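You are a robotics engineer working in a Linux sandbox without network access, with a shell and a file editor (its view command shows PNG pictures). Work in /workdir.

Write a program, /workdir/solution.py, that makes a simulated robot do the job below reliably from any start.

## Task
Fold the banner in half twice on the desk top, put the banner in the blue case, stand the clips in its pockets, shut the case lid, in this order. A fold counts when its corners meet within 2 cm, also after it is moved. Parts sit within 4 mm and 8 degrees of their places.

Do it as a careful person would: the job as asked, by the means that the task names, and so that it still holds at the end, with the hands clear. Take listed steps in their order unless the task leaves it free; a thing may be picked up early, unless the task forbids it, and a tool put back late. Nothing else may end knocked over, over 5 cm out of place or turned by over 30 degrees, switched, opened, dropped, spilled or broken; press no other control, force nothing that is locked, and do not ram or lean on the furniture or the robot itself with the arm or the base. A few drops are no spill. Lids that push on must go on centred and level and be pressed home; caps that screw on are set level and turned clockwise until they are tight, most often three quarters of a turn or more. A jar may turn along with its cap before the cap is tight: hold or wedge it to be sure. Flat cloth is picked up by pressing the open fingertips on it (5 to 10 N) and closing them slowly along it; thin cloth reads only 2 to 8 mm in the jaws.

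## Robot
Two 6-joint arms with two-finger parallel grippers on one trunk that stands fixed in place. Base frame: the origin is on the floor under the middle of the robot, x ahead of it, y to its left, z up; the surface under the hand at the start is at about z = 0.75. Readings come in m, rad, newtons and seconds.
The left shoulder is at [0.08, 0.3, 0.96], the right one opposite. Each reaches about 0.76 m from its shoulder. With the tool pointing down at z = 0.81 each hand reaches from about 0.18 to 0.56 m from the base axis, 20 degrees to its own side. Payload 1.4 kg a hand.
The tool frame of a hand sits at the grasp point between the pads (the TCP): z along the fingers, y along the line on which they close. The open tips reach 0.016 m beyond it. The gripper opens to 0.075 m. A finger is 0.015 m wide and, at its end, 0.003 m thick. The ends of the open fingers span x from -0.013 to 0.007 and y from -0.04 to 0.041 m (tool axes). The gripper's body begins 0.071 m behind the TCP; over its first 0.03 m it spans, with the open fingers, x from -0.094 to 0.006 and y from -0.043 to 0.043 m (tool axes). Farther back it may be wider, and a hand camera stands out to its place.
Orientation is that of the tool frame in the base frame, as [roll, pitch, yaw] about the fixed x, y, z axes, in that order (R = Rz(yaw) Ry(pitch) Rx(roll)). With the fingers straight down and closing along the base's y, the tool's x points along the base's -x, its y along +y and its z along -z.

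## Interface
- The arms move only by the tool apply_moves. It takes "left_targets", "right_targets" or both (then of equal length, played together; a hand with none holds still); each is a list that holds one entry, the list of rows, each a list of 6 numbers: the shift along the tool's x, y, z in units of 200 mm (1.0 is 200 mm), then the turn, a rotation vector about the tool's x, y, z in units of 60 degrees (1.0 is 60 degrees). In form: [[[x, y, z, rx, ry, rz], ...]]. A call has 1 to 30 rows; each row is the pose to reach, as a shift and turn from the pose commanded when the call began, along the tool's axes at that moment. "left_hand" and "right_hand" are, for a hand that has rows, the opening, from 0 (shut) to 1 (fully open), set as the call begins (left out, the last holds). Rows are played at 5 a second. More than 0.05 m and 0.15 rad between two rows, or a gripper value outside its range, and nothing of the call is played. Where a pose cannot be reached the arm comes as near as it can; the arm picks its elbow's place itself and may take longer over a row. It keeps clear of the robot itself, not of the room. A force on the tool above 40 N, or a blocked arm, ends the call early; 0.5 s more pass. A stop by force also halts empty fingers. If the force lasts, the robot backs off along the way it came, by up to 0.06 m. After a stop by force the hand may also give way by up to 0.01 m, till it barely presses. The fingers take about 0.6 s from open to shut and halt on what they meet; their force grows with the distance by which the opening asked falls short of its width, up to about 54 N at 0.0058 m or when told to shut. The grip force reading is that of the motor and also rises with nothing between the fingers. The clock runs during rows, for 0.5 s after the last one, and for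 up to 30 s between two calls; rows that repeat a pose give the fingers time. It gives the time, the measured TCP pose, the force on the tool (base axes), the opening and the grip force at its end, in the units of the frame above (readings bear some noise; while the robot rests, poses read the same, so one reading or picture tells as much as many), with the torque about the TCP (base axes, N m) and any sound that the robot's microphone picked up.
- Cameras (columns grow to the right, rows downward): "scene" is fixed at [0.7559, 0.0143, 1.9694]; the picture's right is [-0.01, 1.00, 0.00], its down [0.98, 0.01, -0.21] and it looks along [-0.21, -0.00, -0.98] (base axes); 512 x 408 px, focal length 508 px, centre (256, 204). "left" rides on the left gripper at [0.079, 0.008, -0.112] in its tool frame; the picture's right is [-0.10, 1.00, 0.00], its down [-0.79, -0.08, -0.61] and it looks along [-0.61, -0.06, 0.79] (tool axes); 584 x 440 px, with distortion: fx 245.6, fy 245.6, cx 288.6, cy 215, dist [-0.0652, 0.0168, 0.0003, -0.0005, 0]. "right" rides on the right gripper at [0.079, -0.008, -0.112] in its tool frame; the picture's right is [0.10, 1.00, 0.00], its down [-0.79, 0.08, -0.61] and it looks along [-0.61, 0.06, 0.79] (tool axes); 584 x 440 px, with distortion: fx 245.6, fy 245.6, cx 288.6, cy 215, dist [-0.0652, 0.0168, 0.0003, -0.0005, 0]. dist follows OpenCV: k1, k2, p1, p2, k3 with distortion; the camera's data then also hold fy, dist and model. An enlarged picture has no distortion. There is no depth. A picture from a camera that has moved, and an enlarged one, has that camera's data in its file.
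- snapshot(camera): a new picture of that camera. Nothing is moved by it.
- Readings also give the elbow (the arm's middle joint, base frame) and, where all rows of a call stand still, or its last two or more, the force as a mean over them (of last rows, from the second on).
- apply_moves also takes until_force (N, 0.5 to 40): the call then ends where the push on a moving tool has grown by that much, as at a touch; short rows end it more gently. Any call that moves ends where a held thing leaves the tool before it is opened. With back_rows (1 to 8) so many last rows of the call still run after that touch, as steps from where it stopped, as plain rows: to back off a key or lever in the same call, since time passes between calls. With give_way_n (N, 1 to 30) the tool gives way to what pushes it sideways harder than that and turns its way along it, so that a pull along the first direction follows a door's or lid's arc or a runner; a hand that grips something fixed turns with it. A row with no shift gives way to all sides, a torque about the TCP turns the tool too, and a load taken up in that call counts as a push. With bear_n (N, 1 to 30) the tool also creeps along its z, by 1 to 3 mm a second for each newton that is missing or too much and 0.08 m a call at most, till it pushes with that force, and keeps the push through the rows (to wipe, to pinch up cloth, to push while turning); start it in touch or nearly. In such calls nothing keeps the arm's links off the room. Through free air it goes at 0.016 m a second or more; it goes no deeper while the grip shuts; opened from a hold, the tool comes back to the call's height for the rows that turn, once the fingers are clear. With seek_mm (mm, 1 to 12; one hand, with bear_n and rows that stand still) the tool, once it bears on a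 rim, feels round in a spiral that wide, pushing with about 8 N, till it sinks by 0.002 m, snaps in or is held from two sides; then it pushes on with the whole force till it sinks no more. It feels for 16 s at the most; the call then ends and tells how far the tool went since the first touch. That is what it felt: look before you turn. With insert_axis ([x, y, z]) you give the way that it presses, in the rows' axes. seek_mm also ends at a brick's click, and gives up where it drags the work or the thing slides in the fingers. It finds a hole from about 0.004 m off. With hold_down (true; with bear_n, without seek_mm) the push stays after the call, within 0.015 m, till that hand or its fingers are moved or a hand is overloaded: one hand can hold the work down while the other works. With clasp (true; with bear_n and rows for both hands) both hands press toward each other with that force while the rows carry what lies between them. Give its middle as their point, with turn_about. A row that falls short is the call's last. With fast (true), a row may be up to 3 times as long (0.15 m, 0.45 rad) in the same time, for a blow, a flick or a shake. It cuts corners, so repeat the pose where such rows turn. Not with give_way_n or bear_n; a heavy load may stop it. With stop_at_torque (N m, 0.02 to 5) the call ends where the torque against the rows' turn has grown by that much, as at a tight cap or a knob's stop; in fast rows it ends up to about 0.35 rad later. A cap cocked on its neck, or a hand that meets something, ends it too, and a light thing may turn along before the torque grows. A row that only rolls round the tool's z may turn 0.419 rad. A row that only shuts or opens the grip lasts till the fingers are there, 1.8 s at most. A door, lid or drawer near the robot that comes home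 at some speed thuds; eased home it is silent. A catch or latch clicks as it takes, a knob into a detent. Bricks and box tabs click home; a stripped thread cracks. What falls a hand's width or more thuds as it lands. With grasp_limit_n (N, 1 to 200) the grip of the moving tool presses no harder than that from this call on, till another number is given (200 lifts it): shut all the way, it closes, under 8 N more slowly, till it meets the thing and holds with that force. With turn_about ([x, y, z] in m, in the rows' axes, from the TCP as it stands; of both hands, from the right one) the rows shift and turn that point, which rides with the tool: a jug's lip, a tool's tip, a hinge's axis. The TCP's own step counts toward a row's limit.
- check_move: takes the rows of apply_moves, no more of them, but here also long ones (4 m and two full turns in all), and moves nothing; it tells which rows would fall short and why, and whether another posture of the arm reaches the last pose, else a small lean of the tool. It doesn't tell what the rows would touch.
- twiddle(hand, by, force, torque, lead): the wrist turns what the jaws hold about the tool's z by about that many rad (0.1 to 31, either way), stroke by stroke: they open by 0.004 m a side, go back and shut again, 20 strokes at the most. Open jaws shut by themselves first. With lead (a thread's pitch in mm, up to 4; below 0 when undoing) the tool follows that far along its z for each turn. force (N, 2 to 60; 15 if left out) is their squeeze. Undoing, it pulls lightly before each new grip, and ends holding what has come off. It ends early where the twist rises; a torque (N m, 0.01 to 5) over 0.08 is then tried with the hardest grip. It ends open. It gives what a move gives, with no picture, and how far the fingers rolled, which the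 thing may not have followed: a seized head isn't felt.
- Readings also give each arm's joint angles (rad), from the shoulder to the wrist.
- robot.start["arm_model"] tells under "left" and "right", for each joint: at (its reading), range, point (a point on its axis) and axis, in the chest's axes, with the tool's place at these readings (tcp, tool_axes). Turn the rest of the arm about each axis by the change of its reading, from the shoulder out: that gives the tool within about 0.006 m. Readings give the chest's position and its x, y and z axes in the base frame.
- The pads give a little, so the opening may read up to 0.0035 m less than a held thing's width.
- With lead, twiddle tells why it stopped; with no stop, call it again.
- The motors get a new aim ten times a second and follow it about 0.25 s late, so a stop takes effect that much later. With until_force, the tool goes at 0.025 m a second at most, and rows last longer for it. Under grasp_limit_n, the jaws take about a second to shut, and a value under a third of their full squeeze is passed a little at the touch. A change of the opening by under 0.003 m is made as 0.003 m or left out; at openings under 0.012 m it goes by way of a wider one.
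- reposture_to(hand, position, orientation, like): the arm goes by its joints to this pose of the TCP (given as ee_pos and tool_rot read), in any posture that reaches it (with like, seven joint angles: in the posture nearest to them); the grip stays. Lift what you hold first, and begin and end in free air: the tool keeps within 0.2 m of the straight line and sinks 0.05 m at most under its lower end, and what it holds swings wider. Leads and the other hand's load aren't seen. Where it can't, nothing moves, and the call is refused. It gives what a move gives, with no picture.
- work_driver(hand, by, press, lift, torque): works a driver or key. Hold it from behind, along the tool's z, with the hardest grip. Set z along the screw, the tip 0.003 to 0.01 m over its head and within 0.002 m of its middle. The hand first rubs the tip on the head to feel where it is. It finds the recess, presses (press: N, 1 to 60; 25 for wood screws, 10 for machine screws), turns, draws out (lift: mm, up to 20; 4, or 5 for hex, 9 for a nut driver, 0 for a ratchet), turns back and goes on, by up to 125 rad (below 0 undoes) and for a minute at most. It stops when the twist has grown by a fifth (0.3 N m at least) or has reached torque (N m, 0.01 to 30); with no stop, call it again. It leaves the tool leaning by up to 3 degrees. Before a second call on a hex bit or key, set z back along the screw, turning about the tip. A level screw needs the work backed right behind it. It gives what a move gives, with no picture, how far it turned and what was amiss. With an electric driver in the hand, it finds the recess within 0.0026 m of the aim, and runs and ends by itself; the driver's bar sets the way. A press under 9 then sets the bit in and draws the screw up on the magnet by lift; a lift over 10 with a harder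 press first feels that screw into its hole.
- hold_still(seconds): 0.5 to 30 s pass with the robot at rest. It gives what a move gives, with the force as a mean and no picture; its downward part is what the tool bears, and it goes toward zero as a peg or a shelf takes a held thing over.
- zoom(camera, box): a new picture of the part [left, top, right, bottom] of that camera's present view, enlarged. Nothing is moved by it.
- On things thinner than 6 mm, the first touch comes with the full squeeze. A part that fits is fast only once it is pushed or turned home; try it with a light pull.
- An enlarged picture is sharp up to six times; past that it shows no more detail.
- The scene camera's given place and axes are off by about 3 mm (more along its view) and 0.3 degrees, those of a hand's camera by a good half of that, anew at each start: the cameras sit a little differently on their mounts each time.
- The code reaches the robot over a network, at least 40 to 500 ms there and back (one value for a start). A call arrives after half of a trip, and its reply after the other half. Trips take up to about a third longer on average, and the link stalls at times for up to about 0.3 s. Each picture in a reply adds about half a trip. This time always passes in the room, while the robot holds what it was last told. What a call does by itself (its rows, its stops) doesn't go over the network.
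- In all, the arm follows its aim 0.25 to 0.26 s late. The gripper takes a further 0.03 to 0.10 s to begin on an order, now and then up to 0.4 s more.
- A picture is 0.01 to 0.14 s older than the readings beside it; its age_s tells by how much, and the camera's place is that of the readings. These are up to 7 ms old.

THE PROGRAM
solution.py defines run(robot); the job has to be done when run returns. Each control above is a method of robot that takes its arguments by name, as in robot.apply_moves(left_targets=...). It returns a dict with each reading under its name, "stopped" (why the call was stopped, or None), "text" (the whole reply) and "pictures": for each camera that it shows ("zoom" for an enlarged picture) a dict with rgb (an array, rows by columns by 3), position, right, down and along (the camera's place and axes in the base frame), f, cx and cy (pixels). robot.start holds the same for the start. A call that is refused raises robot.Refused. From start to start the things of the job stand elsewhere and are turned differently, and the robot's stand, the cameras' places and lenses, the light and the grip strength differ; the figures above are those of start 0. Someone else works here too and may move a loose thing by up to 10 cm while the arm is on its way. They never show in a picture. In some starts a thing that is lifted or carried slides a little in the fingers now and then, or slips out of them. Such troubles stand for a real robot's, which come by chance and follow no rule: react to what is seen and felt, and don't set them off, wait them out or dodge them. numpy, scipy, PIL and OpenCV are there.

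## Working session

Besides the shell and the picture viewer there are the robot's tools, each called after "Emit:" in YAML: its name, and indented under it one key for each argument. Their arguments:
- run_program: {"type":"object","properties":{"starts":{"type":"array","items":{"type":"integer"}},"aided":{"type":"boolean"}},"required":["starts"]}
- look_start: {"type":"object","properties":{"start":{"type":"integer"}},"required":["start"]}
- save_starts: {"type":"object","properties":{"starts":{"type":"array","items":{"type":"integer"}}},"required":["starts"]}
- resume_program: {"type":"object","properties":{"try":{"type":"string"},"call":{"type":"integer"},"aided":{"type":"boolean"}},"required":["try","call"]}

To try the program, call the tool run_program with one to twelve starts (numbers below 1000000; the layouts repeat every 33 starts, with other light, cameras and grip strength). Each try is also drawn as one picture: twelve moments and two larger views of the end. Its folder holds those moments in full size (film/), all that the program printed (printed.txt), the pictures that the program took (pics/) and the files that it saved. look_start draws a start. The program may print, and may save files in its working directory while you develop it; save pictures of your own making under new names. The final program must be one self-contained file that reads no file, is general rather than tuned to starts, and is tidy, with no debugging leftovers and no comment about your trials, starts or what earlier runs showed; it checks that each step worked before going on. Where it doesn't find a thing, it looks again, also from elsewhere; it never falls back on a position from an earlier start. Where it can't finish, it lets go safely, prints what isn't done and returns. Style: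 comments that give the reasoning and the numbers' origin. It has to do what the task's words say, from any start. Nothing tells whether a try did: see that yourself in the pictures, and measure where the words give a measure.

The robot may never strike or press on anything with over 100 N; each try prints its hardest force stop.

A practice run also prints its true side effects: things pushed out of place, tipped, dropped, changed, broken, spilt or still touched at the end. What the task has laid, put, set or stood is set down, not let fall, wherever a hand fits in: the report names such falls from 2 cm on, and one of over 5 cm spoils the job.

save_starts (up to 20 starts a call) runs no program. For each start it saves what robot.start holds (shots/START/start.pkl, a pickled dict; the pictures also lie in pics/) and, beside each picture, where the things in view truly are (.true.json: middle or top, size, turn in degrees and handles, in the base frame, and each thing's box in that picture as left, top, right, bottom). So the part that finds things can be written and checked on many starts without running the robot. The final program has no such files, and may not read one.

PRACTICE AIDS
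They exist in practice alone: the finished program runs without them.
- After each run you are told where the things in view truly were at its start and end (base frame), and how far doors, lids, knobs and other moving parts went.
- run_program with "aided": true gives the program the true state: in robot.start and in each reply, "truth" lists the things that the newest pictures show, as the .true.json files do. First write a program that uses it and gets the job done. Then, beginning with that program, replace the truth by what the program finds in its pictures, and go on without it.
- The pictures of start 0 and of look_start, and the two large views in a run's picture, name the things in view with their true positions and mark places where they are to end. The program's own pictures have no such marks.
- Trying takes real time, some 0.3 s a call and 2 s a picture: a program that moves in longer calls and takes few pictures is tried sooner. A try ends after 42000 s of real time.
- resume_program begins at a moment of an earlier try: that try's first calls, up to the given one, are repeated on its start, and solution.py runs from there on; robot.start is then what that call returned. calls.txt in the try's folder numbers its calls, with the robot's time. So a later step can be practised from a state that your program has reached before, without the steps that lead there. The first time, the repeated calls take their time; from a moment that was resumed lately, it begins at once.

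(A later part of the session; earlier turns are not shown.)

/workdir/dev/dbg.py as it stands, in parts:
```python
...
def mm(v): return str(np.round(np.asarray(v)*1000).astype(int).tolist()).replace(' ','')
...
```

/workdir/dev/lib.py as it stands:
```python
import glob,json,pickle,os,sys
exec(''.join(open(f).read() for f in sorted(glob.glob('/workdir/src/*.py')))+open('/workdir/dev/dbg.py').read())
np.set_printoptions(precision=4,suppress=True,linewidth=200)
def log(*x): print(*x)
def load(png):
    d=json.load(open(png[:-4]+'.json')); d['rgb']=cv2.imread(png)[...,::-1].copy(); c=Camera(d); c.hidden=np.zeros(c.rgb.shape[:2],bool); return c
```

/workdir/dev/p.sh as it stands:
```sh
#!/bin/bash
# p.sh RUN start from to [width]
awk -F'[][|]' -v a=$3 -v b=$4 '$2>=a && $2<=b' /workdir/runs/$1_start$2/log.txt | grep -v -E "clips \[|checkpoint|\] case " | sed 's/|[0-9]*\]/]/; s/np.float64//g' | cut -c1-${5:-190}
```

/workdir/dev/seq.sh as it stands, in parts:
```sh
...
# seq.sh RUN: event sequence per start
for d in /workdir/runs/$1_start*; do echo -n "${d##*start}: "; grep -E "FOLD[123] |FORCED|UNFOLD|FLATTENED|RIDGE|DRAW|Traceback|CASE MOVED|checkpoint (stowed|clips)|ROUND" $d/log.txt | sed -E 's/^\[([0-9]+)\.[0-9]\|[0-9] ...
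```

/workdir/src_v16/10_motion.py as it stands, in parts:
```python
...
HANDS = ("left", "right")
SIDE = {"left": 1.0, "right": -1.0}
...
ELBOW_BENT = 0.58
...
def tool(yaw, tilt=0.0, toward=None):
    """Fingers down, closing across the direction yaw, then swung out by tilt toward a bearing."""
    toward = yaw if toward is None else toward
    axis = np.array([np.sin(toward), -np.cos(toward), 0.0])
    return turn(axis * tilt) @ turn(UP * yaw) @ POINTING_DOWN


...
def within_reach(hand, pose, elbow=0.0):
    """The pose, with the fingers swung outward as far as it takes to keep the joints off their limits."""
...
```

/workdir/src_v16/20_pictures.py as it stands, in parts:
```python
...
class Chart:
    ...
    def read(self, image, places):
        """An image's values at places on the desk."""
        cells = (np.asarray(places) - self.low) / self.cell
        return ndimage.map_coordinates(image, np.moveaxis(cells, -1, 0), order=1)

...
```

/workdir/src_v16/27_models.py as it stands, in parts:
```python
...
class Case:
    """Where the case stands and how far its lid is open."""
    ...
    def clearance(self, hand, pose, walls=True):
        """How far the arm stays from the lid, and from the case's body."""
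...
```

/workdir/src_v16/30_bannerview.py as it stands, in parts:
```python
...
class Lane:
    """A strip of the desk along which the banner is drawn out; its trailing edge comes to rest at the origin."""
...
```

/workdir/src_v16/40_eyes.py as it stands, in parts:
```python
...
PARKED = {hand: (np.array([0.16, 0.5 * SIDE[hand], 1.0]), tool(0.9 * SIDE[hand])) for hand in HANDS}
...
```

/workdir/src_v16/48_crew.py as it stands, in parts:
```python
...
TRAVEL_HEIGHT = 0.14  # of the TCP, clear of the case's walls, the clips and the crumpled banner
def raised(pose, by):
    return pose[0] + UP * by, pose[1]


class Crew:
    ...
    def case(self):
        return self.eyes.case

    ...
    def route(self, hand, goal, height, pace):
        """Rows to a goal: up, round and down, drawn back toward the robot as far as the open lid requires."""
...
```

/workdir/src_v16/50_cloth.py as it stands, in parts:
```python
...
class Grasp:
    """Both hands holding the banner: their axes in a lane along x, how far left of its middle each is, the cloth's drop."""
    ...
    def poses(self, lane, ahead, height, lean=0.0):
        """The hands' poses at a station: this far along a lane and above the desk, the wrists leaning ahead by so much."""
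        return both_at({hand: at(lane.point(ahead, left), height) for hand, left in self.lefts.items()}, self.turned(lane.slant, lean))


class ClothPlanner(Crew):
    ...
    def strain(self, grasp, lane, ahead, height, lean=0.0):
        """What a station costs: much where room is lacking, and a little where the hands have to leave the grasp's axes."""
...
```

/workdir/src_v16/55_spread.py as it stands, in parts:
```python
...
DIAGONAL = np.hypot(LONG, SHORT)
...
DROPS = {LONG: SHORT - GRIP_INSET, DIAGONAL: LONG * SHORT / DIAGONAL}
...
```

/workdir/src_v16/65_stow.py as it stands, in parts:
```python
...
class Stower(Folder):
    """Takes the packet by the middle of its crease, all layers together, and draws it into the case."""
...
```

```bash
cd /workdir; cat > dev/rt1.py <<'EOF'
exec(open('/workdir/dev/lib.py').read())
class A: pass
a=A(); e=A(); e.case=e.first_case=Case(.385,-.265,0); c=Stower(a,e)
lane=Lane([.315,.193],0.)
for yr in (-.3,0.,.3,.7,1.1):
    g=Grasp({'left':tool(-.4),'right':tool(yr)},{h:SIDE[h]*.489/2 for h in HANDS},DROPS[DIAGONAL])
    P=g.poses(lane,g.drop,.012)['right']
    print('yaw',yr,'down',P[0],'tilt',np.arccos(-P[1][2,2]).round(2),'clear',round(e.case.clearance('right',P,False),3),'strain',round(c.strain(g,lane,g.drop,.012),1))
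    P=within_reach('right',(P[0]+[.015,0,0],P[1]),ELBOW_BENT); P=within_reach('right',raised(P,.05),ELBOW_BENT)
    a.aim={'right':P}
    rows=c.route('right',PARKED['right'],TRAVEL_HEIGHT,.5)
    print(' start',round(e.case.clearance('right',P,False),3),[int(1000*e.case.clearance('right',p,False)) for p in rows])
    print(' ',[mm(p[0]) for p in rows])
EOF
python3 dev/rt1.py; ls runs/053_start101/film | head -20
```

```text
yaw -0.3 down [ 0.5535 -0.0535  0.7774] tilt 0.28 clear 0.005 strain 7.8
TIGHT ROUTE right -0.009 -0.004
 start -0.001 [-4, -8, -4, 27, 58, 93, 128, 120, 143, 201, 268, 344, 343, 343]
  ['[569,-53,859]', '[569,-53,890]', '[517,-78,890]', '[466,-103,890]', '[415,-128,890]', '[363,-153,890]', '[312,-178,890]', '[326,-263,912]', '[314,-344,934]', '[278,-414,956]', '[224,-468,978]', '[160,-500,1000]', '[160,-500,1000]', '[160,-500,1000]']
yaw 0.0 down [ 0.553  -0.0537  0.7772] tilt 0.32 clear 0.014 strain 3.9
TIGHT ROUTE right -0.01 0.008
 start 0.011 [7, 2, -9, 30, 60, 92, 127, 117, 139, 199, 267, 344, 343, 343]
  ['[568,-54,859]', '[568,-54,890]', '[517,-79,890]', '[466,-103,890]', '[414,-128,890]', '[363,-153,890]', '[312,-178,890]', '[326,-263,912]', '[314,-344,934]', '[278,-414,956]', '[224,-468,978]', '[160,-500,1000]', '[160,-500,1000]', '[160,-500,1000]']
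yaw 0.3 down [ 0.553  -0.0537  0.7772] tilt 0.32 clear 0.027 strain 1.4
TIGHT ROUTE right -0.005 0.02
 start 0.023 [20, 14, -4, 10, 44, 61, 50, 72, 123, 201, 273, 344, 343, 343]
  ['[568,-54,859]', '[568,-54,890]', '[523,-76,890]', '[478,-97,890]', '[433,-119,890]', '[388,-141,890]', '[395,-235,908]', '[377,-322,927]', '[338,-395,945]', '[285,-450,963]', '[224,-485,982]', '[160,-500,1000]', '[160,-500,1000]', '[160,-500,1000]']
yaw 0.7 down [ 0.553  -0.0537  0.7772] tilt 0.32 clear 0.039 strain 0.7
TIGHT ROUTE right 0.014 0.035
 start 0.039 [37, 34, 14, 16, 42, 75, 53, 64, 95, 152, 221, 283, 344, 343, 343]
  ['[568,-54,859]', '[568,-54,890]', '[523,-76,890]', '[478,-97,890]', '[433,-119,890]', '[388,-141,890]', '[395,-222,906]', '[384,-298,921]', '[357,-365,937]', '[317,-421,953]', '[268,-462,969]', '[214,-489,984]', '[160,-500,1000]', '[160,-500,1000]', '[160,-500,1000]']
yaw 1.1 down [ 0.5535 -0.0535  0.7774] tilt 0.28 clear 0.012 strain 4.7
 start 0.015 [24, 34, 36, 29, 50, 80, 63, 65, 83, 117, 176, 236, 290, 344, 343, 343]
  ['[569,-53,859]', '[569,-53,890]', '[524,-75,890]', '[479,-97,890]', '[434,-119,890]', '[389,-141,890]', '[396,-212,904]', '[389,-280,918]', '[369,-341,931]', '[339,-395,945]', '[300,-438,959]', '[255,-470,972]', '[208,-491,986]', '[160,-500,1000]', '[160,-500,1000]', '[160,-500,1000]']
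00_0s.png
01_45s.png
02_92s.png
03_136s.png
04_196s.png
05_280s.png
06_433s.png
07_501s.png
08_573s.png
09_636s.png
10_686s.png
11_766s.png
```

```bash
cd /workdir; cat src/80_lid.py; grep -n "travel(\|route(" src/*.py
```

```text
# ---------------------------------------------------------------------------------------------
# The lid
# ---------------------------------------------------------------------------------------------

TAB_GRIP = 0.273  # from the hinge; the fingertips, 12 mm past this, then miss the lid's edge as the tab swings round
MOST_PRESS = 36  # newtons, just under the arm's own force stop


class LidHand(Crew):
    """Takes the tab by its sides, so that it can pivot between the pads, and eases the lid down."""

    def on_tab(self, angle, shift, back=0.0):
        """The right hand's pose with the ends of its pads on the tab, drawn back along the fingers by so much."""
        tab = Case(*self.case.place, self.case.yaw, angle).on_lid(TAB_GRIP) + shift
        for tilt in np.arange(0.7 * min(angle, 1.0), 1.5, 0.02):
            axes = tool(self.case.yaw, tilt)
            point = tab - axes @ [-0.003, 0, 0.004]
            if joint_room("right", point, axes) > 0.12:
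                break
        return point - back * axes[:, 2], axes

    def tab_in(self, camera, angle):
        """The shift from its expected place at which a picture shows the tab's end, with the lid at this angle; or None."""
        case, near = Case(*self.case.place, self.case.yaw, angle), np.zeros(camera.rgb.shape[:2], np.uint8)
        corners = product((LID_LENGTH - 0.015, TAB_END + 0.03), (-2 * TAB_HALF, 2 * TAB_HALF))
        fill_hull(near, camera.pixels([case.on_lid(*corner) for corner in corners]))
        red, blue, _ = tints(camera.rgb)
        # Red over blue measures under 0.4 on the desk and, as it shines, 0.7 to 1.7 on the tab, which fills a sixth of this patch.
        near = (near > 0) & ~camera.hidden
        least = max(0.5, 0.7 * np.percentile(np.append((red - blue)[near], 0), 92))
        orange = cv2.morphologyEx((near & (red - blue > least)).astype(np.uint8), cv2.MORPH_OPEN, disc(1))
        if orange.sum() < 50:
            return None
        hinge = case.on_lid(0)
        radial, sideways, normal = (case.on_lid(*step) - hinge for step in np.eye(3))
        rays = camera.rays(np.argwhere(orange)[:, ::-1])
        points = camera.position - hinge + rays * ((hinge - camera.position) @ normal / (rays @ normal))[:, None]
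        sides, end = np.percentile(points @ sideways, [1, 99]), np.percentile(points @ radial, 98)
        log('tab', mm(sides), mm(end))
        return sides.mean() * sideways + (end - TAB_END) * radial if abs(np.ptp(sides) - 2 * TAB_HALF) < 0.012 else None

    def take_tab(self):
        """The open fingers leave 7 mm on each side of the tab, so the hand comes to rest and looks twice on its way in.

        Returns the tab's shift if the fingers have it, else None.
        """
        arms, lid, shift = self.arms, self.case.lid, np.zeros(3)
        self.travel({"right": self.on_tab(lid, shift, 0.07)}, {"right": FULL_GAP}, wait=3)
        for back in (0.035, 0.03):
            shift = self.tab_in(self.eyes.from_hand("right"), lid)
            if shift is None:
                return None
            arms.go("right", self.on_tab(lid, shift, back), speed=0.08, wait=1)
            arms.settle(["right"], 0.0015, 3)
        stopped = arms.go("right", self.on_tab(lid, shift), speed=0.05, wait=1)
        dbg_lid(self, 'at tab', shift)
        if not stopped and norm(arms.pose("right")[0] - arms.aim["right"][0]) < 0.009:
            arms.grip({"right": 0.0}, grasp_limit_n=25)
        return shift if TAB_HALF < arms.gap("right") < 2 * TAB_HALF + 0.006 else None

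    def lower(self):
        arms, shift = self.arms, self.take_tab()
        if shift is not None:
            path = [self.on_tab(share * self.case.lid + 0.04, share * shift) for share in np.linspace(1, 0, 19)[1:]]
            arms.go("right", *path, speed=[0.13] * 16 + [0.08] * 2)
            dbg_lid(self, 'down', shift)
        arms.grip({"right": FULL_GAP})
        point, axes = arms.aim["right"]
        arms.go("right", within_reach("right", (point - 0.05 * axes[:, 2], axes)), speed=0.12)

    def press(self, shift):
        """Press the lid home, within the case's outline so that the case doesn't tip. Returns whether it is home."""
        arms, clicks = self.arms, self.arms.clicks
        spot, axes = self.case.point([0.015 - CASE_HALF, 0, HINGE[2] + 0.002 + TIP]) + shift, tool(self.case.yaw)
        self.travel({"right": (spot + UP * 0.04, axes)}, {"right": 0.0}, wait=2)
        for depth in np.arange(0, 0.1, 0.008):
            stopped = arms.go("right", (spot - UP * depth, axes), speed=0.03)
            log('lid press', mm(depth), mm(arms.pose("right")[0] - spot), arms.state['right_force'], arms.clicks)
            if stopped or arms.clicks > clicks or arms.state["right_force"][2] > MOST_PRESS - 5:
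                break
        # Resting on its catch, the lid's edge stands 12 mm higher than when it is home.
        home = arms.clicks > clicks or arms.pose("right")[0][2] < spot[2] + 0.003
        arms.go("right", (spot + UP * 0.05, axes), speed=0.1)
        return home

    def lid_down(self):
        """The tab's shift if the lid is down, which it shows by lying before the case; else None."""
        self.park()
        shift = self.tab_in(self.eyes.scene(self.case.point(box_corners([-0.2, -0.15, 0], [0.15, 0.15, 0.05]))), 0.0)
        # With the lid up, the clips show next to that place.
        return shift if shift is not None and norm(shift) < 0.02 else None

    def shut_lid(self):
        for _ in range(5):
            clicks, shift = self.arms.clicks, self.lid_down()
            if shift is None:
                guesses = [Case(*self.case.place, self.case.yaw, np.radians(angle)) for angle in (85, 95, 105)]
                if not self.eyes.check_case(*guesses):
                    self.locate_case()
                self.lower()
                shift = self.lid_down()
            if shift is not None:
                self.case.lid = 0.0
                if (self.arms.clicks > clicks or self.press(shift)) and self.lid_down() is not None:
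                    return
        raise Trouble("the lid would not shut")
src/48_crew.py:27:    def route(self, hand, goal, height, pace):
src/48_crew.py:59:    def travel(self, goals, gaps=None, height=TRAVEL_HEIGHT, wait=0, pace=0.5):
src/48_crew.py:60:        rows = {hand: self.route(hand, goal, height, pace) for hand, goal in goals.items()}
src/48_crew.py:77:                self.travel(away)
src/50_cloth.py:193:        return not self.travel({p.hand: p.pose(0.04) for p in pinches}, {p.hand: p.opening for p in pinches}, 0.12, wait=1)
src/55_spread.py:93:            if not self.travel({hand: hover}, {hand: FULL_GAP}, 0.12, wait=2):
src/60_fold.py:187:        if self.travel({hand: astride.pose(0.035)}, {hand: astride.opening}, 0.11, wait=1):
src/70_clips.py:115:            self.travel({hand: within_reach(hand, hold.pose(clip.place, hold.yaw, CLIP_HOVER))}, {hand: hold.opening}, wait=1)
src/70_clips.py:144:        if self.travel({hand: within_reach(hand, hold.pose(place, yaw, 0.02))}, height=0.09, pace=CLIP_PACE):
src/70_clips.py:216:        if self.travel({"right": above}, height=0.095, wait=1, pace=CLIP_PACE):
src/80_lid.py:48:        self.travel({"right": self.on_tab(lid, shift, 0.07)}, {"right": FULL_GAP}, wait=3)
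src/80_lid.py:75:        self.travel({"right": (spot + UP * 0.04, axes)}, {"right": 0.0}, wait=2)
```

```bash
cd /workdir; dev/p.sh 053 102 415 520 330; grep -h -A1 -B3 "FORCE " runs/053_start1{08,12}/log.txt | cut -c1-260
```

```text
[417.8] sheet [357,135] 0.04 w 423 d [148,148,149,149,145] ext [152,421] corners [('4', 91), ('7', 89)] A 0.061
[417.8] FOLD1 true 9 True top-bottom l,r ['[-5,4,1]', '[-7,6,0]'] [[-1,208,2],[4,204,1],[7,-211,1],[1,-205,1]]
[434.9] pleat l [504,140] yaw 2 tilt 0.0 [60,36]  press -3,4,3 shut -6,4,3 risen -0,1,3 nipped -0,1,3 gap 0.0022 
[439.5] STOP row 9 (left hand): the arm was blocked ([0.1625, 0.4801, 1.0021], [-1.9, -3.6, -2.7], [-1.0, -0.02, 0.0, 1.77, 1.46, 1.61, -0.09], 9, [1.72, 1.74, -0.79, 0.1, 0.08, -0.82])
[442.8] STOP row 1 (left hand): the arm was blocked ([0.1697, 0.4883, 0.9979], [-1.6, -1.9, -2.2], [-1.0, 0.04, 0.0, 1.74, 1.46, 1.61, -0.09], 1, [-0.04, -0.03, -0.01, 0.01, 0.04, -0.0])
[446.1] sheet [370,139] 0.05 w 404 d [149,148,149,150,148] ext [154,401] corners [('3', 91), ('8', 88)] A 0.058
[446.1]   keel rid0 [[-2,198,2],[1,195,1],[7,-200,1],[1,-194,2]] [0, 0] seen [22,20]
[462.4] pleat l [366,139] yaw 3 tilt 0.0 [48,14]  press 4,0,2 shut 6,-0,2 risen -0,0,1 nipped 1,0,1 gap 0.0026 
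[468.8] sheet [357,130] 0.07 w 372 d [149,148,146,148,148] ext [154,381] corners [('3', 91), ('12', 85)] A 0.055
[468.8]   keel rid1 [[-1,184,2],[3,180,1],[10,-186,1],[1,-173,2]] [0, 0] seen [29,51]
[475.1]    hover r [2,1,2]
[483.4]    risen 13 [-1,1,0]
[488.7]    shut [1,0,1] 0.0022
[488.7]   keel right [[-22,164,2],[-17,162,1],[6,-191,1],[-4,-179,2]] [0.0396, 0.0022]
[488.7] TEXT 324 left hand out of reach, approached as far as the arm can: row 8 (row 8: the arm would meet the other arm; short by 0.018 m and 0.035 rad)
[491.8] TEXT 325 left hand out of reach, approached as far as the arm can: row 1 (row 1: the arm would meet the other arm; short by 0.007 m and 0.017 rad)
[492.8]   keel left [[-22,164,2],[-17,162,1],[6,-191,1],[-4,-179,2]] [0.0396, 0.0022]
[494.0] TEXT 328 left hand out of reach, approached as far as the arm can: row 1 (row 1: the arm would meet the other arm; short by 0.004 m and 0.017 rad)
[495.0]   keel left [[-22,164,2],[-17,162,1],[6,-191,1],[-4,-179,2]] [0.0396, 0.0022]
[496.5] TEXT 331 left hand out of reach, approached as far as the arm can: row 1 (row 1: the arm would meet the other arm; short by 0.016 m and 0.035 rad)
[497.6] TEXT 332 left hand out of reach, approached as far as the arm can: row 1 (row 1: the arm would meet the other arm; short by 0.018 m and 0.035 rad)
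[498.5] TEXT 333 left hand out of reach, approached as far as the arm can: row 1 (row 1: the arm would meet the other arm; short by 0.017 m and 0.035 rad)
[499.5] TEXT 334 left hand out of reach, approached as far as the arm can: row 1 (row 1: the arm would meet the other arm; short by 0.016 m and 0.035 rad)
[500.4] TEXT 335 right hand out of reach, approached as far as the arm can: row 1 (row 1: the arm would meet the other arm; short by 0.048 m and 0.017 rad)
[501.3] TEXT 336 right hand out of reach, approached as far as the arm can: row 1 (row 1: the arm would meet the other arm; short by 0.048 m and 0.035 rad)
[502.3] TEXT 337 left hand out of reach, approached as far as the arm can: row 1 (row 1: the arm would meet the other arm; short by 0.016 m and 0.035 rad)
[503.2] TEXT 338 left hand out of reach, approached as far as the arm can: row 1 (row 1: the arm would meet the other arm; short by 0.017 m and 0.035 rad)
[504.2] TEXT 339 right hand out of reach, approached as far as the arm can: row 1 (row 1: the arm would meet the other arm; short by 0.049 m and 0.017 rad)
[505.2] TEXT 340 right hand out of reach, approached as far as the arm can: row 1 (row 1: the arm would meet the other arm; short by 0.052 m and 0.017 rad)
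[506.1] TEXT 341 left hand out of reach, approached as far as the arm can: row 1 (row 1: the arm would meet the other arm; short by 0.016 m and 0.035 rad)
[508.1] TEXT 343 left hand out of reach, approached as far as the arm can: row 1 (row 1: the arm would meet the other arm; short by 0.006 m and 0.017 rad)
[509.0] TEXT 344 left hand out of reach, approached as far as the arm can: row 1 (row 1: the arm would meet the other arm; short by 0.007 m and 0.017 rad)
[509.9] TEXT 345 right hand out of reach, approached as far as the arm can: row 1 (row 1: the arm would meet the other arm; short by 0.048 m and 0.017 rad)
[510.9] TEXT 346 right hand out of reach, approached as far as the arm can: row 1 (row 1: the arm would meet the other arm; short by 0.047 m and 0.017 rad)
[511.8] STOP row 10 (left hand): the arm was blocked ([0.1638, 0.4808, 0.9939], [-2.3, -3.0, -2.5], [-1.02, -0.02, 0.0, 1.81, 1.42, 1.57, -0.12], 10, [1.84, 1.29, -1.24, -0.28, -0.21, -0.82])
[515.2] STOP row 1 (left hand): the arm was blocked ([0.1717, 0.4881, 0.9965], [-0.6, -2.1, -3.6], [-0.99, 0.05, 0.0, 1.73, 1.45, 1.6, -0.09], 1, [-0.03, -0.01, -0.05, -0.04, 0.05, -0.01])
[701.3|5118] pleat r [467,-103] yaw 90 tilt 0.0 [60,36]  press -2,4,1 shut -4,4,1 risen -0,0,0 nipped 0,-0,-1 gap 0.0021 
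[707.5|5168]    still [[0,212,-136],[-2,205,-132],[-11,-207,-132],[15,-197,-132]] span 378
[712.4|5218]    down [[-128,213,-12],[-128,208,-12],[-126,-208,-12],[-124,-203,-12]] span 377
[713.8|5237] STOP row 1 (right hand): FORCE 40 N (the readings are from after the stop) ([0.5023, -0.052, 0.7837], [-4.8, -3.4, 1.0], [0.59, 1.32, 0.0, 0.51, 1.31, 1.6, -1.0], 1, [-0.0, -0.07, -0.05, 0.08, -0.03, 0.0])
[721.4|5258] sheet [359,139] -0.0 w 422 d [148,149,148,148,149] ext [154,420] corners [('1', 91), ('2', 91)] A 0.061
--
[58.0|157] pick l [464,533] yaw 63 tilt 0.5 twist 0.0 off [-2,0,0]
[59.8|161] gap 0.0244
[63.6|174] put l [554,666] off [-11,-2,-1] [-1.8, -0.6, 6.9]
[63.6|177] STOP row 1 (left hand): FORCE 40 N (the readings are from after the stop) ([0.5412, 0.6568, 0.7679], [1.7, 1.1, 1.2], [-0.63, 1.46, 0.0, 0.3, 0.94, 1.58, -0.05], 1, [0.0, 0.0, 0.0, 0.0, 0.0, 0.0])
[70.3|190] clips [('[302,646]', 132, np.float64(0.95)), ('[412,676]', 101, np.float64(0.92)), ('[477,661]', 44, np.float64(0.86)), ('[542,664]', 39, np.float64(0.81))]
```

```bash
cd /workdir; for r in 051 053; do for d in runs/${r}_start*; do echo "== ${d##*/}"; grep -E "FOLD1 true|keel rid|pleat l .*yaw -?[0-9]{1,2} .*tilt|RIDGE| shut \[|FOLD2|FLATT" $d/log.txt | grep -v -E "pleat l .*yaw (7|8|9)[0-9] " | sed -E 's/^\[([0-9]+)\.[0-9]\|[0-9]+\] */\1 /; s/ top-bottom.*//; s/keel (rid.) .* seen/\1/; s/pleat l (\[[-0-9,]*\]) .*tilt ([-0-9.]*) (\[[0-9,]*\])?.*gap/p \3/; s/shut \[.*\]/s/; s/ \[\[.*//; s/^[0-9]+ (p|s|rid|RIDGE|FLAT)/\1/' | tr '\n' ';' | sed 's/FLATTENED/FL/g; s/FOLD/F/g; s/ true//g; s/RIDGE . not held/X/g; s/0\.0/.0/g'; echo; done; done
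```

```text
== 051_start66
p [60,36] .0019 ;p [60,36] .0019 ;570 F1 4 True;p [60,36] .0018 ;rid0 [39,10];p [58,24] .0022 light [.0025] again [.0022];rid1 [40,36];s;s .0 ;s .0 ;s .0 ;s .0 ;700 F1 3 True;FL [410,419] 0;p [60,36] .0022 ;rid0 [37,18];p [50,16] .0032 light [.0051] again [.004];rid1 [42,32];s;s;
== 051_start68
336 F1 8 True;p [60,36] .002 ;rid0 [37,14];p [54,20] .002 light [.0022] again [.002];rid1 [46,24];397 F1 10 True;FL [413,425] 3;p [58,34] .0022 ;rid0 [40,13];p [55,21] .0031 light [.0036] again [.0031];rid1 [48,31];s;s;530 F2 148 12;s;
== 051_start70
p [60,36] .002 ;416 F1 11 True;p [60,36] .0022 ;rid0 [33,21];p [47,13] .0036 light [.0062] again [.0036];rid1 [40,36];s;s;547 F2 148 12;s;
== 051_start73

== 051_start76
582 F1 15 True;p [60,36] .0023 ;rid0 [32,16];p [52,18] .003 light [.0046] again [.0036];rid1 [42,34];s;682 F1 15 True;FL [411,421] 1;p [60,36] .0026 ;rid0 [36,16];p [52,18] .0129 light [.0145] again [.0125];X;745 F1 18 False;FL [410,424] 3;p [60,36] .002 ;rid0 [58,22];p [46,12] .0125 light [.0145] again [.0125];X;
== 051_start79
479 F1 8 True;p [60,36] .0022 ;rid0 [28,18];p [50,16] .0033 light [.004] again [.0033];rid1 [35,41];s;s;602 F2 150 17;s;
== 051_start81
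440 F1 18 True;p [60,36] .002 ;rid0 [42,21];p [47,13] .0022 light [.0024] again [.0022];rid1 [52,37];s;s;568 F2 178 107;
== 051_start82
p [60,36] .0021 ;p [60,36] .0018 ;271 F1 6 True;p [60,36] .0023 ;rid0 [30,23];p [45,11] .0036 light [.0052] again [.0039];rid1 [31,36];s;s .0 ;s;409 F2 153 12;s;
== 051_start86
461 F1 11 True;p [60,36] .0022 ;rid0 [33,11];p [57,23] .002 light [.0023] again [.002];rid1 [38,22];526 F1 25 False;FL [413,425] 4;p [60,36] .0022 ;rid0 [39,15];p [53,19] .0127 light [.0144] again [.0127];X;585 F1 30 False;FL [410,432] 8;p [60,36] .0023 ;rid0 [39,13];p [55,21] .0125 light [.0145] again [.0126];X;638 F1 33 False;FL [410,429] 9;
== 051_start88
376 F1 7 True;p [60,36] .0021 ;rid0 [34,18];p [50,16] .0038 light [.0051] again [.0042];rid1 [40,37];s;s;534 F2 150 10;s;
== 051_start90
360 F1 38 False;
== 051_start93
422 F1 6 True;p [60,36] .002 ;rid0 [36,20];p [48,14] .0027 light [.0048] again [.0037];rid1 [39,37];s;s;564 F2 149 11;s;
== 053_start101
258 F1 8 True;p [60,36] .0018 ;rid0 [40,21];p [47,13] .0122 ;X;309 F1 6 True;FL [415,419] 1;p [60,36] .0025 ;rid0 [30,34];p [38,4] .0126 ;X;361 F1 7 True;FL [413,421] 2;p [60,36] .0022 ;rid0 [36,3];p [65,31] .0122 ;X;417 F1 8 True;FL [412,422] 2;
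== 053_start102
417 F1 9 True;p [60,36] .0022 ;rid0 [22,20];p [48,14] .0026 ;rid1 [29,51];s .0022;
== 053_start103
p [60,36] .0022 ;p [60,36] .0019 ;p [60,36] .0139 ;p [60,36] .0019 ;p [60,36] .0019 ;p [60,36] .0019 ;677 F1 6 True;p [60,36] .0025 ;rid0 [23,23];p [45,11] .0034 ;rid1 [26,42];s .0028;s .0022;802 F2 150 tail 10 11;s .0028;
== 053_start105
288 F1 14 True;p [60,36] .0024 ;rid0 [30,26];p [42,8] .0032 ;rid1 [34,38];s .0027;s .0019;418 F2 153 tail 10 19;922 F1 6 True;p [60,36] .0022 ;rid0 [28,36];p [38,4] .0 ;p [38,4] .0 ;X;985 F1 6 True;FL [416,423] 2;p [60,36] .0022 ;rid0 [28,33];p [38,4] .0 ;p [38,4] .0 ;X;1047 F1 6 True;FL [414,424] 3;p [60,36] .0024 ;rid0 [27,32];p [38,4] .0 ;p [38,4] .0019 ;X;1116 F1 15 False;FL [412,425] 5;
== 053_start108
276 F1 8 True;p [60,36] .0021 ;rid0 [25,35];p [38,4] .0034 ;rid1 [28,36];s .0029;s .0027;396 F2 152 tail 12 14;p [60,36] .0027 ;721 F1 6 True;p [60,36] .0023 ;rid0 [30,33];p [38,4] .0034 ;rid1 [34,38];s .0032;s .0025;841 F2 148 tail 11 9;s .0023;
== 053_start111
387 F1 5 True;p [60,36] .0023 ;rid0 [31,34];p [38,4] .0034 ;rid1 [34,38];s .0032;s .0023;524 F2 149 tail 7 10;891 F1 74 True;p [60,36] .0021 ;rid0 [41,24];p [44,10] .0021 ;X;950 F1 75 True;FL [409,412] 0;p [56,32] .0021 ;rid0 [38,36];p [38,4] .0036 ;rid1 [39,42];s .0027;s .0019;1080 F2 151 tail 12 13;s .0029;
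== 053_start112
1251 F1 4 True;p [60,36] .0024 ;rid0 [29,17];p [51,17] .002 ;X;
== 053_start115
p [60,36] .0019 ;p [60,36] .0019 ;380 F1 12 True;p [60,36] .0 ;p [60,36] .0 ;X;428 F1 11 True;FL [413,415] 0;p [60,36] .0 ;p [60,36] .0 ;X;476 F1 7 True;FL [415,417] 0;p [60,36] .0 ;p [60,36] .0 ;X;524 F1 7 True;FL [414,417] 0;p [60,36] .0032 ;p [60,36] .0019 ;p [60,36] .0018 ;p [60,36] .0019 ;p [60,36] .0019 ;992 F1 9 True;p [60,36] .0 ;p [60,36] .0 ;X;1041 F1 9 True;FL [413,418] 0;p [60,36] .0 ;p [60,36] .0 ;X;1095 F1 9 True;FL [411,418] 0;p [60,36] .0 ;p [60,36] .0 ;X;1141 F1 10 True;FL [411,420] 0;p [60,36] .0019 ;
== 053_start119
358 F1 13 True;p [60,36] .0021 ;rid0 [23,32];p [38,4] .0029 ;rid1 [27,41];s .0029;s .0021;469 F2 149 tail 10 15;916 F1 13 True;p [60,36] .0021 ;rid0 [31,21];p [47,13] .0018 ;X;969 F1 20 False;FL [407,426] 6;p [60,36] .0021 ;rid0 [41,26];p [42,8] .012 ;X;1015 F1 22 False;FL [405,428] 5;p [60,36] .0021 ;rid0 [24,23];p [45,11] .013 ;X;1067 F1 24 False;FL [411,428] 6;
== 053_start121
587 F1 9 True;p [60,36] .0021 ;rid0 [31,35];p [38,4] .0034 ;rid1 [34,37];s .0032;s .0021;737 F2 148 tail -1 8;s .0027;
== 053_start123

== 053_start99
300 F1 11 True;p [60,36] .002 ;rid0 [27,31];p [38,4] .0036 ;rid1 [28,38];s .0033;s .0023;432 F2 149 tail 12 12;886 F1 6 True;p [60,36] .0023 ;rid0 [33,34];p [38,4] .0036 ;rid1 [34,42];s .0116;976 F1 13 False;FL [416,425] 3;p [60,36] .0023 ;rid0 [22,26];p [42,8] .0033 ;rid1 [22,35];s .0122;1068 F1 18 False;FL [414,425] 5;p [60,36] .0026 ;rid0 [51,31];p [38,4] .0116 ;X;1133 F1 22 False;FL [407,434] 9;
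```

```bash
cd /workdir; grep -h -E "^\[[0-9.|]*\] +shut \[" runs/051_start*/log.txt | sed -E 's/.*shut //' | tr '\n' ';'; echo; cat dev/cl.py; python3 dev/cl.py 053 6 260 99:935:965 99:1025:1055
```

```text
[0,-2,1] 0.0025 light [0.0029] again [0.0025];[-1,0,3] 0.0 ;[5,0,6] 0.0 ;[2,0,0] 0.0 ;[-1,-1,-1] 0.0 ;[1,0,4] 0.003 light [0.004] again [0.0032];[-1,0,1] 0.0024 light [0.0024] again [0.0024];[1,3,3] 0.0034 light [0.0045] again [0.0034];[1,0,1] 0.0022 light [0.0034] again [0.0025];[1,1,2] 0.0025 light [0.0042] again [0.0025];[1,1,1] 0.003 light [0.0046] again [0.003];[-4,0,-4] 0.002 light [0.0032] again [0.0024];[-1,0,-1] 0.0022 light [0.0042] again [0.0028];[0,0,1] 0.0125 light [0.0145] again [0.0125];[1,1,4] 0.0015 light [0.0026] again [0.0018];[3,0,7] 0.0024 light [0.0033] again [0.0024];[1,1,-3] 0.0026 light [0.0046] again [0.0035];[0,0,1] 0.002 light [0.0022] again [0.002];[-1,-1,4] 0.002 light [0.0033] again [0.0022];[-1,-3,0] 0.0031 light [0.0044] again [0.0031];[-3,0,-3] 0.0 ;[5,-1,6] 0.0018 light [0.0021] again [0.0018];[-1,-1,-2] 0.0026 light [0.0044] again [0.0026];[-2,-1,-2] 0.0032 light [0.0047] again [0.0036];[1,-1,2] 0.0017 light [0.0029] again [0.0021];[0,0,-2] 0.003 light [0.0042] again [0.0032];[0,-1,-1] 0.0027 light [0.0037] again [0.0027];[2,-1,3] 0.002 light [0.0034] again [0.002];[0,-1,0] 0.0027 light [0.0048] again [0.0027];
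# cl.py RUN cols W start:from:to[:substr] ...  hand close-ups
import sys,glob,cv2,numpy as np,os
R,cols,W=sys.argv[1],int(sys.argv[2]),int(sys.argv[3]); ims=[]
for spec in sys.argv[4:]:
    s,a,b,*k=spec.split(':')
    for f in sorted(glob.glob(f'/workdir/runs/{R}_start{s}/close_*')):
        n=os.path.basename(f)[6:-4]
        if float(a)<=float(n.split('_')[0])<=float(b) and (not k or any(x in n for x in k[0].split(','))):
            i=cv2.imread(f); i=cv2.resize(i,(W,W*3//4),interpolation=cv2.INTER_AREA); cv2.putText(i,s+' '+n,(3,i.shape[0]-5),0,.45,(0,255,255),1); ims.append(i)
ims+=[ims[0]*0]*(-len(ims)%cols)
cv2.imwrite('/workdir/v/a.png',np.vstack([np.hstack(ims[k:k+cols]) for k in range(0,len(ims),cols)])); print(len(ims))
6
```

View /workdir/v/a.png

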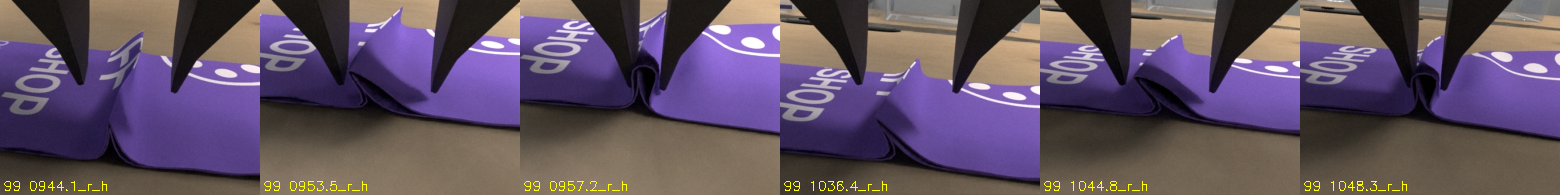

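```bash
cd /workdir; for r in 046 048 051 053; do for d in runs/${r}_start*; do grep -E "FOLD1 true.*True|FOLD2 |FOLD3" $d/log.txt | grep -B1 -A1 "FOLD2 " | sed -E "s/^\[([0-9]+)\.[0-9]\|[0-9]+\] */${r}_${d##*start} \1 /; s/top-bottom l,r//; s/'//g" | cut -c1-150; done; done | grep -v "^--"
```

```text
046_0 492 FOLD1 true 12 True  [[1,-3,12], [-5,1,1]] [[0,207,1],[1,204,13],[-1,-208,3],[4,-209,2]]
046_0 611 FOLD2 unseen 22 [[9,-58,2],[9,-54,14],[15,-70,1],[9,-64,1]]
046_0 635 FOLD3 true 21 () [[-1,-68,7],[1,-63,19],[-2,-78,5],[-2,-75,6]]
046_1 610 FOLD1 true 12 True  [[-3,0,3], [2,7,9]] [[2,212,4],[5,212,1],[2,-205,1],[4,-198,10]]
046_1 717 FOLD2 unseen 50 [[8,-53,4],[6,-46,2],[9,-71,1],[40,-83,1]]
046_1 736 FOLD3 true 40 () [[8,-62,9],[-6,-48,6],[-4,-70,5],[20,-79,5]]
046_13 454 FOLD1 true 11 True  [[0,-2,8], [-1,11,0]] [[-5,207,9],[-5,209,1],[-3,-207,1],[-4,-196,1]]
046_13 585 FOLD2 unseen 56 [[1,-98,8],[-3,-97,1],[0,-45,1],[14,-43,1]]
046_13 615 FOLD3 true 40 () [[10,-94,11],[5,-94,5],[-6,-59,5],[-4,-57,5]]
046_26 488 FOLD1 true 13 True  [[2,3,0], [-5,1,12]] [[1,216,3],[-1,213,3],[-2,-198,13],[3,-199,1]]
046_26 581 FOLD2 true 14 True [[-9,-69,4],[-8,-65,4],[-3,-78,1],[-5,-75,3]]
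046_26 602 FOLD3 true 17 () [[-5,-67,8],[-7,-58,7],[-5,-75,5],[-5,-73,7]]
046_5 495 FOLD1 true 15 True  [[2,-9,12], [-3,-1,1]] [[7,211,1],[9,202,13],[5,-208,2],[8,-207,1]]
046_5 607 FOLD2 unseen 16 [[11,-69,2],[19,-67,14],[22,-63,1],[14,-60,1]]
046_5 634 FOLD3 true 17 () [[-2,-68,6],[7,-62,19],[8,-64,5],[-1,-62,5]]
048_42 270 FOLD1 true 9 True  [[3,9,0], [-5,0,1]] [[-2,211,1],[-5,202,1],[-4,-206,2],[1,-206,1]]
048_42 396 FOLD2 148 32 [[9,-65,3],[38,-77,2],[35,-82,1],[14,-73,1]]
048_42 420 FOLD3 true 29 False [[-2,-55,6],[26,-64,6],[19,-71,5],[1,-62,5]]
048_42 772 FOLD1 true 8 True  [[5,6,0], [-3,-3,1]] [[-1,-210,7],[2,-207,6],[-1,207,1],[-6,201,1]]
048_42 900 FOLD2 151 13 [[22,-79,1],[14,-71,1],[13,-79,1],[20,-82,2]]
048_42 922 FOLD3 true 12 True [[4,-75,5],[-1,-68,6],[2,-74,6],[8,-76,6]]
048_44 873 FOLD1 true 5 True  [[0,2,2], [-3,4,0]] [[-1,209,9],[-1,207,7],[1,-208,2],[-2,-204,2]]
048_44 995 FOLD2 157 38 [[38,-92,4],[20,-74,10],[20,-79,1],[51,-95,2]]
048_44 1015 FOLD3 true 38 False [[23,-76,27],[2,-55,15],[-2,-57,5],[25,-73,7]]
048_45 416 FOLD1 true 10 True  [[1,-4,4], [2,3,9]] [[1,202,5],[-1,206,1],[1,-209,1],[3,-206,10]]
048_45 536 FOLD2 152 15 [[31,-77,8],[27,-79,2],[31,-81,2],[42,-82,1]]
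048_45 557 FOLD3 true 14 False [[7,-69,12],[4,-73,6],[6,-74,5],[18,-75,5]]
048_45 853 FOLD1 true 11 True  [[1,0,4], [1,5,10]] [[1,-208,2],[2,-203,12],[1,206,5],[0,206,1]]
048_45 979 FOLD2 180 88 [[52,-98,1],[70,-100,1],[19,-76,2],[-4,-52,1]]
048_46 703 FOLD1 true 17 True  [[3,-9,14], [-8,-2,1]] [[2,208,1],[5,199,15],[-2,-208,2],[6,-206,1]]
048_46 831 FOLD2 161 63 [[-13,-11,1],[25,-56,9],[21,-54,1],[-9,-3,1]]
048_46 854 FOLD3 true 71 False [[-9,-71,6],[54,-82,30],[43,-89,27],[-10,-60,6]]
048_62 717 FOLD1 true 13 True  [[-6,2,2], [2,7,11]] [[-2,209,3],[4,207,1],[1,-209,1],[3,-202,12]]
048_62 831 FOLD2 151 12 [[13,-72,3],[11,-70,3],[13,-71,2],[22,-75,1]]
048_62 856 FOLD3 true 5 True [[0,-73,8],[0,-71,7],[1,-75,6],[3,-74,5]]
051_68 397 FOLD1 true 10 True  [[2,2,6], [-9,5,1]] [[0,203,1],[2,205,7],[-2,-205,2],[7,-211,1]]
051_68 530 FOLD2 148 12 [[11,-83,2],[16,-84,9],[22,-80,1],[12,-79,1]]
051_68 554 FOLD3 true 10 True [[4,-73,7],[4,-69,13],[1,-74,5],[2,-73,6]]
051_70 416 FOLD1 true 11 True  [[3,-10,2], [-1,4,0]] [[-5,-203,1],[-4,-207,1],[-5,208,1],[-2,198,3]]
051_70 547 FOLD2 148 12 [[23,-75,1],[13,-74,2],[12,-79,3],[20,-73,4]]
051_70 573 FOLD3 true 10 True [[1,-76,5],[-1,-73,5],[0,-76,7],[6,-68,9]]
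051_79 479 FOLD1 true 8 True  [[-2,7,3], [1,8,1]] [[-1,210,4],[1,203,1],[2,-211,1],[3,-203,2]]
051_79 602 FOLD2 150 17 [[4,-39,9],[10,-36,2],[12,-42,2],[19,-37,1]]
051_79 626 FOLD3 true 10 False [[-2,-72,11],[3,-71,7],[0,-74,5],[5,-68,5]]
051_81 440 FOLD1 true 18 True  [[0,-13,12], [1,-8,4]] [[-1,-206,8],[-2,-198,4],[2,215,1],[2,202,13]]
051_81 568 FOLD2 178 107 [[23,-94,1],[-25,-7,1],[-32,-2,1],[22,-72,14]]
051_82 271 FOLD1 true 6 True  [[1,6,0], [0,1,1]] [[-1,209,1],[-2,203,1],[0,-204,2],[0,-205,1]]
051_82 409 FOLD2 153 12 [[7,-83,2],[13,-82,3],[18,-87,1],[15,-88,2]]
051_82 436 FOLD3 true 12 True [[-1,-69,6],[3,-67,7],[9,-77,5],[8,-76,5]]
051_88 376 FOLD1 true 7 True  [[1,-7,1], [-3,-2,1]] [[-2,206,1],[-1,199,2],[-5,-210,2],[-2,-208,1]]
051_88 534 FOLD2 150 10 [[6,-66,2],[11,-64,3],[13,-73,1],[9,-67,1]]
051_88 562 FOLD3 true 13 True [[1,-72,7],[5,-68,8],[0,-79,5],[0,-73,6]]
051_93 422 FOLD1 true 6 True  [[0,-1,1], [-2,6,0]] [[0,205,2],[0,206,1],[3,-210,1],[1,-204,1]]
051_93 564 FOLD2 149 11 [[11,-75,5],[9,-73,2],[10,-75,1],[19,-77,1]]
051_93 591 FOLD3 true 5 True [[1,-71,9],[0,-72,8],[-2,-74,6],[1,-73,5]]
053_103 677 FOLD1 true 6 True  [[-1,-5,1], [0,-4,4]] [[-4,211,1],[-5,206,2],[-3,-208,5],[-3,-204,1]]
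053_103 802 FOLD2 150 tail 10 11 [[20,-95,2],[22,-90,3],[28,-97,1],[22,-88,1]]
053_103 828 FOLD3 true 8 True [[-2,-74,6],[-1,-68,7],[1,-76,5],[0,-70,5]]
053_105 288 FOLD1 true 14 True  [[-2,0,14], [-6,6,0]] [[-3,206,15],[-1,206,1],[4,-208,1],[-2,-202,1]]
053_105 418 FOLD2 153 tail 10 19 [[13,-62,17],[9,-60,2],[12,-65,2],[21,-70,2]]
053_105 922 FOLD1 true 6 True  [[-3,3,1], [0,6,1]] [[-1,209,2],[2,206,1],[-2,-210,1],[-2,-204,2]]
053_108 276 FOLD1 true 8 True  [[5,6,0], [-4,-3,1]] [[2,212,1],[-4,206,1],[-2,-206,2],[2,-203,1]]
053_108 396 FOLD2 152 tail 12 14 [[11,-58,3],[17,-65,2],[18,-69,1],[14,-65,1]]
053_108 721 FOLD1 true 6 True  [[1,6,0], [1,5,0]] [[-4,211,1],[-5,205,1],[-2,-210,1],[-1,-205,1]]
053_108 841 FOLD2 148 tail 11 9 [[15,-83,3],[21,-84,3],[23,-83,1],[18,-76,2]]
053_108 862 FOLD3 true 6 True [[2,-76,7],[5,-71,8],[5,-74,5],[4,-70,6]]
053_111 387 FOLD1 true 5 True  [[2,3,0], [-4,-2,1]] [[0,206,4],[-2,203,4],[-1,-209,2],[3,-206,1]]
053_111 524 FOLD2 149 tail 7 10 [[18,-77,5],[23,-78,7],[24,-76,1],[18,-72,1]]
053_111 891 FOLD1 true 74 True  [[-1,-3,4], [49,55,0]] [[-1,205,1],[-2,202,5],[1,-207,1],[49,-152,1]]
053_111 950 FOLD1 true 75 True  [[0,2,5], [55,51,0]] [[-2,199,1],[-2,201,6],[1,-208,1],[56,-157,1]]
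053_111 1080 FOLD2 151 tail 12 13 [[16,-58,2],[17,-61,10],[26,-66,1],[16,-61,1]]
053_111 1102 FOLD3 true 13 True [[2,-67,6],[3,-67,14],[3,-77,5],[-1,-74,5]]
053_119 358 FOLD1 true 13 True  [[-1,2,1], [2,9,9]] [[-2,209,6],[-1,207,5],[0,-209,1],[2,-200,10]]
053_119 469 FOLD2 149 tail 10 15 [[15,-68,9],[15,-67,7],[19,-72,1],[26,-73,1]]
053_119 916 FOLD1 true 13 True  [[-1,7,2], [-5,9,8]] [[0,206,7],[1,199,5],[7,-212,4],[2,-203,12]]
053_121 587 FOLD1 true 9 True  [[1,1,0], [9,3,0]] [[-3,210,1],[-4,209,1],[0,-206,1],[9,-203,1]]
053_121 737 FOLD2 148 tail -1 8 [[7,-73,5],[7,-73,6],[13,-74,1],[10,-69,4]]
053_121 763 FOLD3 true 8 True [[3,-72,11],[2,-71,12],[2,-75,5],[3,-68,9]]
053_99 300 FOLD1 true 11 True  [[2,-11,1], [1,-2,5]] [[-1,210,1],[1,199,2],[1,-208,6],[0,-206,1]]
053_99 432 FOLD2 149 tail 12 12 [[11,-71,1],[20,-67,3],[23,-72,1],[14,-67,1]]
053_99 886 FOLD1 true 6 True  [[4,1,0], [-3,-4,3]] [[1,208,1],[-3,207,1],[-3,-209,8],[1,-205,5]]
```

```bash
cd /workdir; for s in 051_start86 051_start76 053_start119 053_start99 053_start105 051_start68; do echo $s; grep -B2 "FLATTENED" runs/$s/log.txt | grep -v -E "checkpoint|^--" | sed -E "s/^\[([0-9]+)\.[0-9]\|[0-9]+\] */\1 /; s/top-bottom l,r//; s/'//g" | cut -c1-150;  grep -B3 "FLATTENED" runs/$s/log.txt | grep sheet | sed -E "s/^\[([0-9]+)\.[0-9]\|[0-9]+\] */\1 /; s/'//g"; done
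```

```text
051_start86
526 FOLD1 true 25 False  [[-2,7,0], [24,-5,4]] [[-1,200,1],[-2,207,1],[-3,-204,3],[20,-209,7]]
526 FLATTENED [413,425] 4
585 FOLD1 true 30 False  [[-1,13,0], [28,-8,7]] [[-1,199,1],[-2,212,1],[-4,-201,1],[24,-209,8]]
585 FLATTENED [410,432] 8
638 FOLD1 true 33 False  [[1,14,0], [31,-9,8]] [[-4,196,1],[-3,210,1],[-2,-201,1],[29,-209,9]]
638 FLATTENED [410,429] 9
526 sheet [363,182] 0.03 w 425 d [146,146,144,145,146] ext [148,423] corners [(5, 90), (9, 84)] A 0.06
585 sheet [371,192] 0.01 w 432 d [146,149,147,146,149] ext [150,427] corners [(5, 90), (15, 83)] A 0.061
638 sheet [377,211] -0.01 w 429 d [146,147,147,146,152] ext [154,427] corners [(4, 91), (14, 84)] A 0.061
051_start76
682 FOLD1 true 15 True  [[0,5,0], [-2,10,11]] [[0,211,1],[0,206,1],[6,-209,1],[4,-199,12]]
682 FLATTENED [411,421] 1
745 FOLD1 true 18 False  [[1,6,0], [-5,13,11]] [[1,211,1],[0,205,1],[10,-211,1],[4,-198,12]]
745 FLATTENED [410,424] 3
682 sheet [356,196] 0.0 w 421 d [148,146,147,148,147] ext [151,420] corners [(4, 90), (7, 89)] A 0.061
745 sheet [364,207] -0.02 w 424 d [147,146,146,147,145] ext [150,422] corners [(5, 89), (10, 88)] A 0.061
053_start119
969 FOLD1 true 20 False  [[0,11,1], [-12,14,8]] [[1,210,5],[1,199,4],[15,-214,4],[3,-200,12]]
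969 FLATTENED [407,426] 6
1015 FOLD1 true 22 False  [[2,13,0], [-17,13,7]] [[0,211,5],[-2,198,5],[18,-212,4],[1,-199,11]]
1015 FLATTENED [405,428] 5
1067 FOLD1 true 24 False  [[2,16,0], [-18,15,7]] [[0,210,5],[-2,194,5],[20,-212,4],[2,-197,11]]
1067 FLATTENED [411,428] 6
969 sheet [367,192] -0.01 w 426 d [149,146,147,146,145] ext [151,425] corners [(5, 87), (13, 89)] A 0.061
1015 sheet [384,192] -0.04 w 428 d [148,147,147,148,147] ext [152,424] corners [(4, 88), (16, 86)] A 0.061
1067 sheet [389,193] -0.07 w 428 d [146,147,148,147,146] ext [149,425] corners [(5, 88), (17, 85)] A 0.061
053_start99
976 FOLD1 true 13 False  [[1,6,0], [-12,3,2]] [[-2,205,1],[-1,211,1],[-4,-203,8],[8,-207,6]]
976 FLATTENED [416,425] 3
1068 FOLD1 true 18 False  [[1,8,0], [-17,7,1]] [[-2,203,1],[0,211,1],[-3,-201,8],[13,-207,7]]
1068 FLATTENED [414,425] 5
1133 FOLD1 true 22 False  [[3,14,0], [-19,12,0]] [[-1,202,1],[2,216,1],[-3,-199,6],[16,-211,6]]
1133 FLATTENED [407,434] 9
976 sheet [359,123] -0.04 w 425 d [147,147,146,148,148] ext [149,422] corners [(3, 89), (9, 87)] A 0.062
1068 sheet [373,130] -0.08 w 425 d [147,145,146,147,148] ext [149,424] corners [(3, 89), (12, 84)] A 0.061
1133 sheet [398,133] -0.06 w 434 d [147,146,146,149,151] ext [152,428] corners [(5, 86), (17, 83)] A 0.061
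053_start105
985 FOLD1 true 6 True  [[-1,3,1], [1,6,1]] [[-1,208,2],[0,205,1],[-2,-210,1],[-2,-204,2]]
985 FLATTENED [416,423] 2
1047 FOLD1 true 6 True  [[0,3,1], [1,6,1]] [[-1,208,2],[-1,205,1],[-2,-211,1],[-1,-205,2]]
1047 FLATTENED [414,424] 3
1116 FOLD1 true 15 False  [[0,6,1], [-9,12,0]] [[-1,210,2],[-2,204,1],[8,-212,1],[-1,-200,1]]
1116 FLATTENED [412,425] 5
985 sheet [364,178] -0.04 w 423 d [149,147,148,148,148] ext [150,421] corners [(5, 89), (2, 90)] A 0.062
1047 sheet [377,197] -0.07 w 424 d [149,147,146,148,149] ext [151,422] corners [(5, 88), (2, 89)] A 0.062
1116 sheet [383,200] -0.08 w 425 d [148,148,147,148,146] ext [149,424] corners [(5, 88), (10, 86)] A 0.062
051_start68
397 FOLD1 true 10 True  [[2,2,6], [-9,5,1]] [[0,203,1],[2,205,7],[-2,-205,2],[7,-211,1]]
397 FLATTENED [413,425] 3
397 sheet [364,169] 0.02 w 425 d [148,148,148,149,147] ext [151,422] corners [(7, 89), (8, 87)] A 0.062
```

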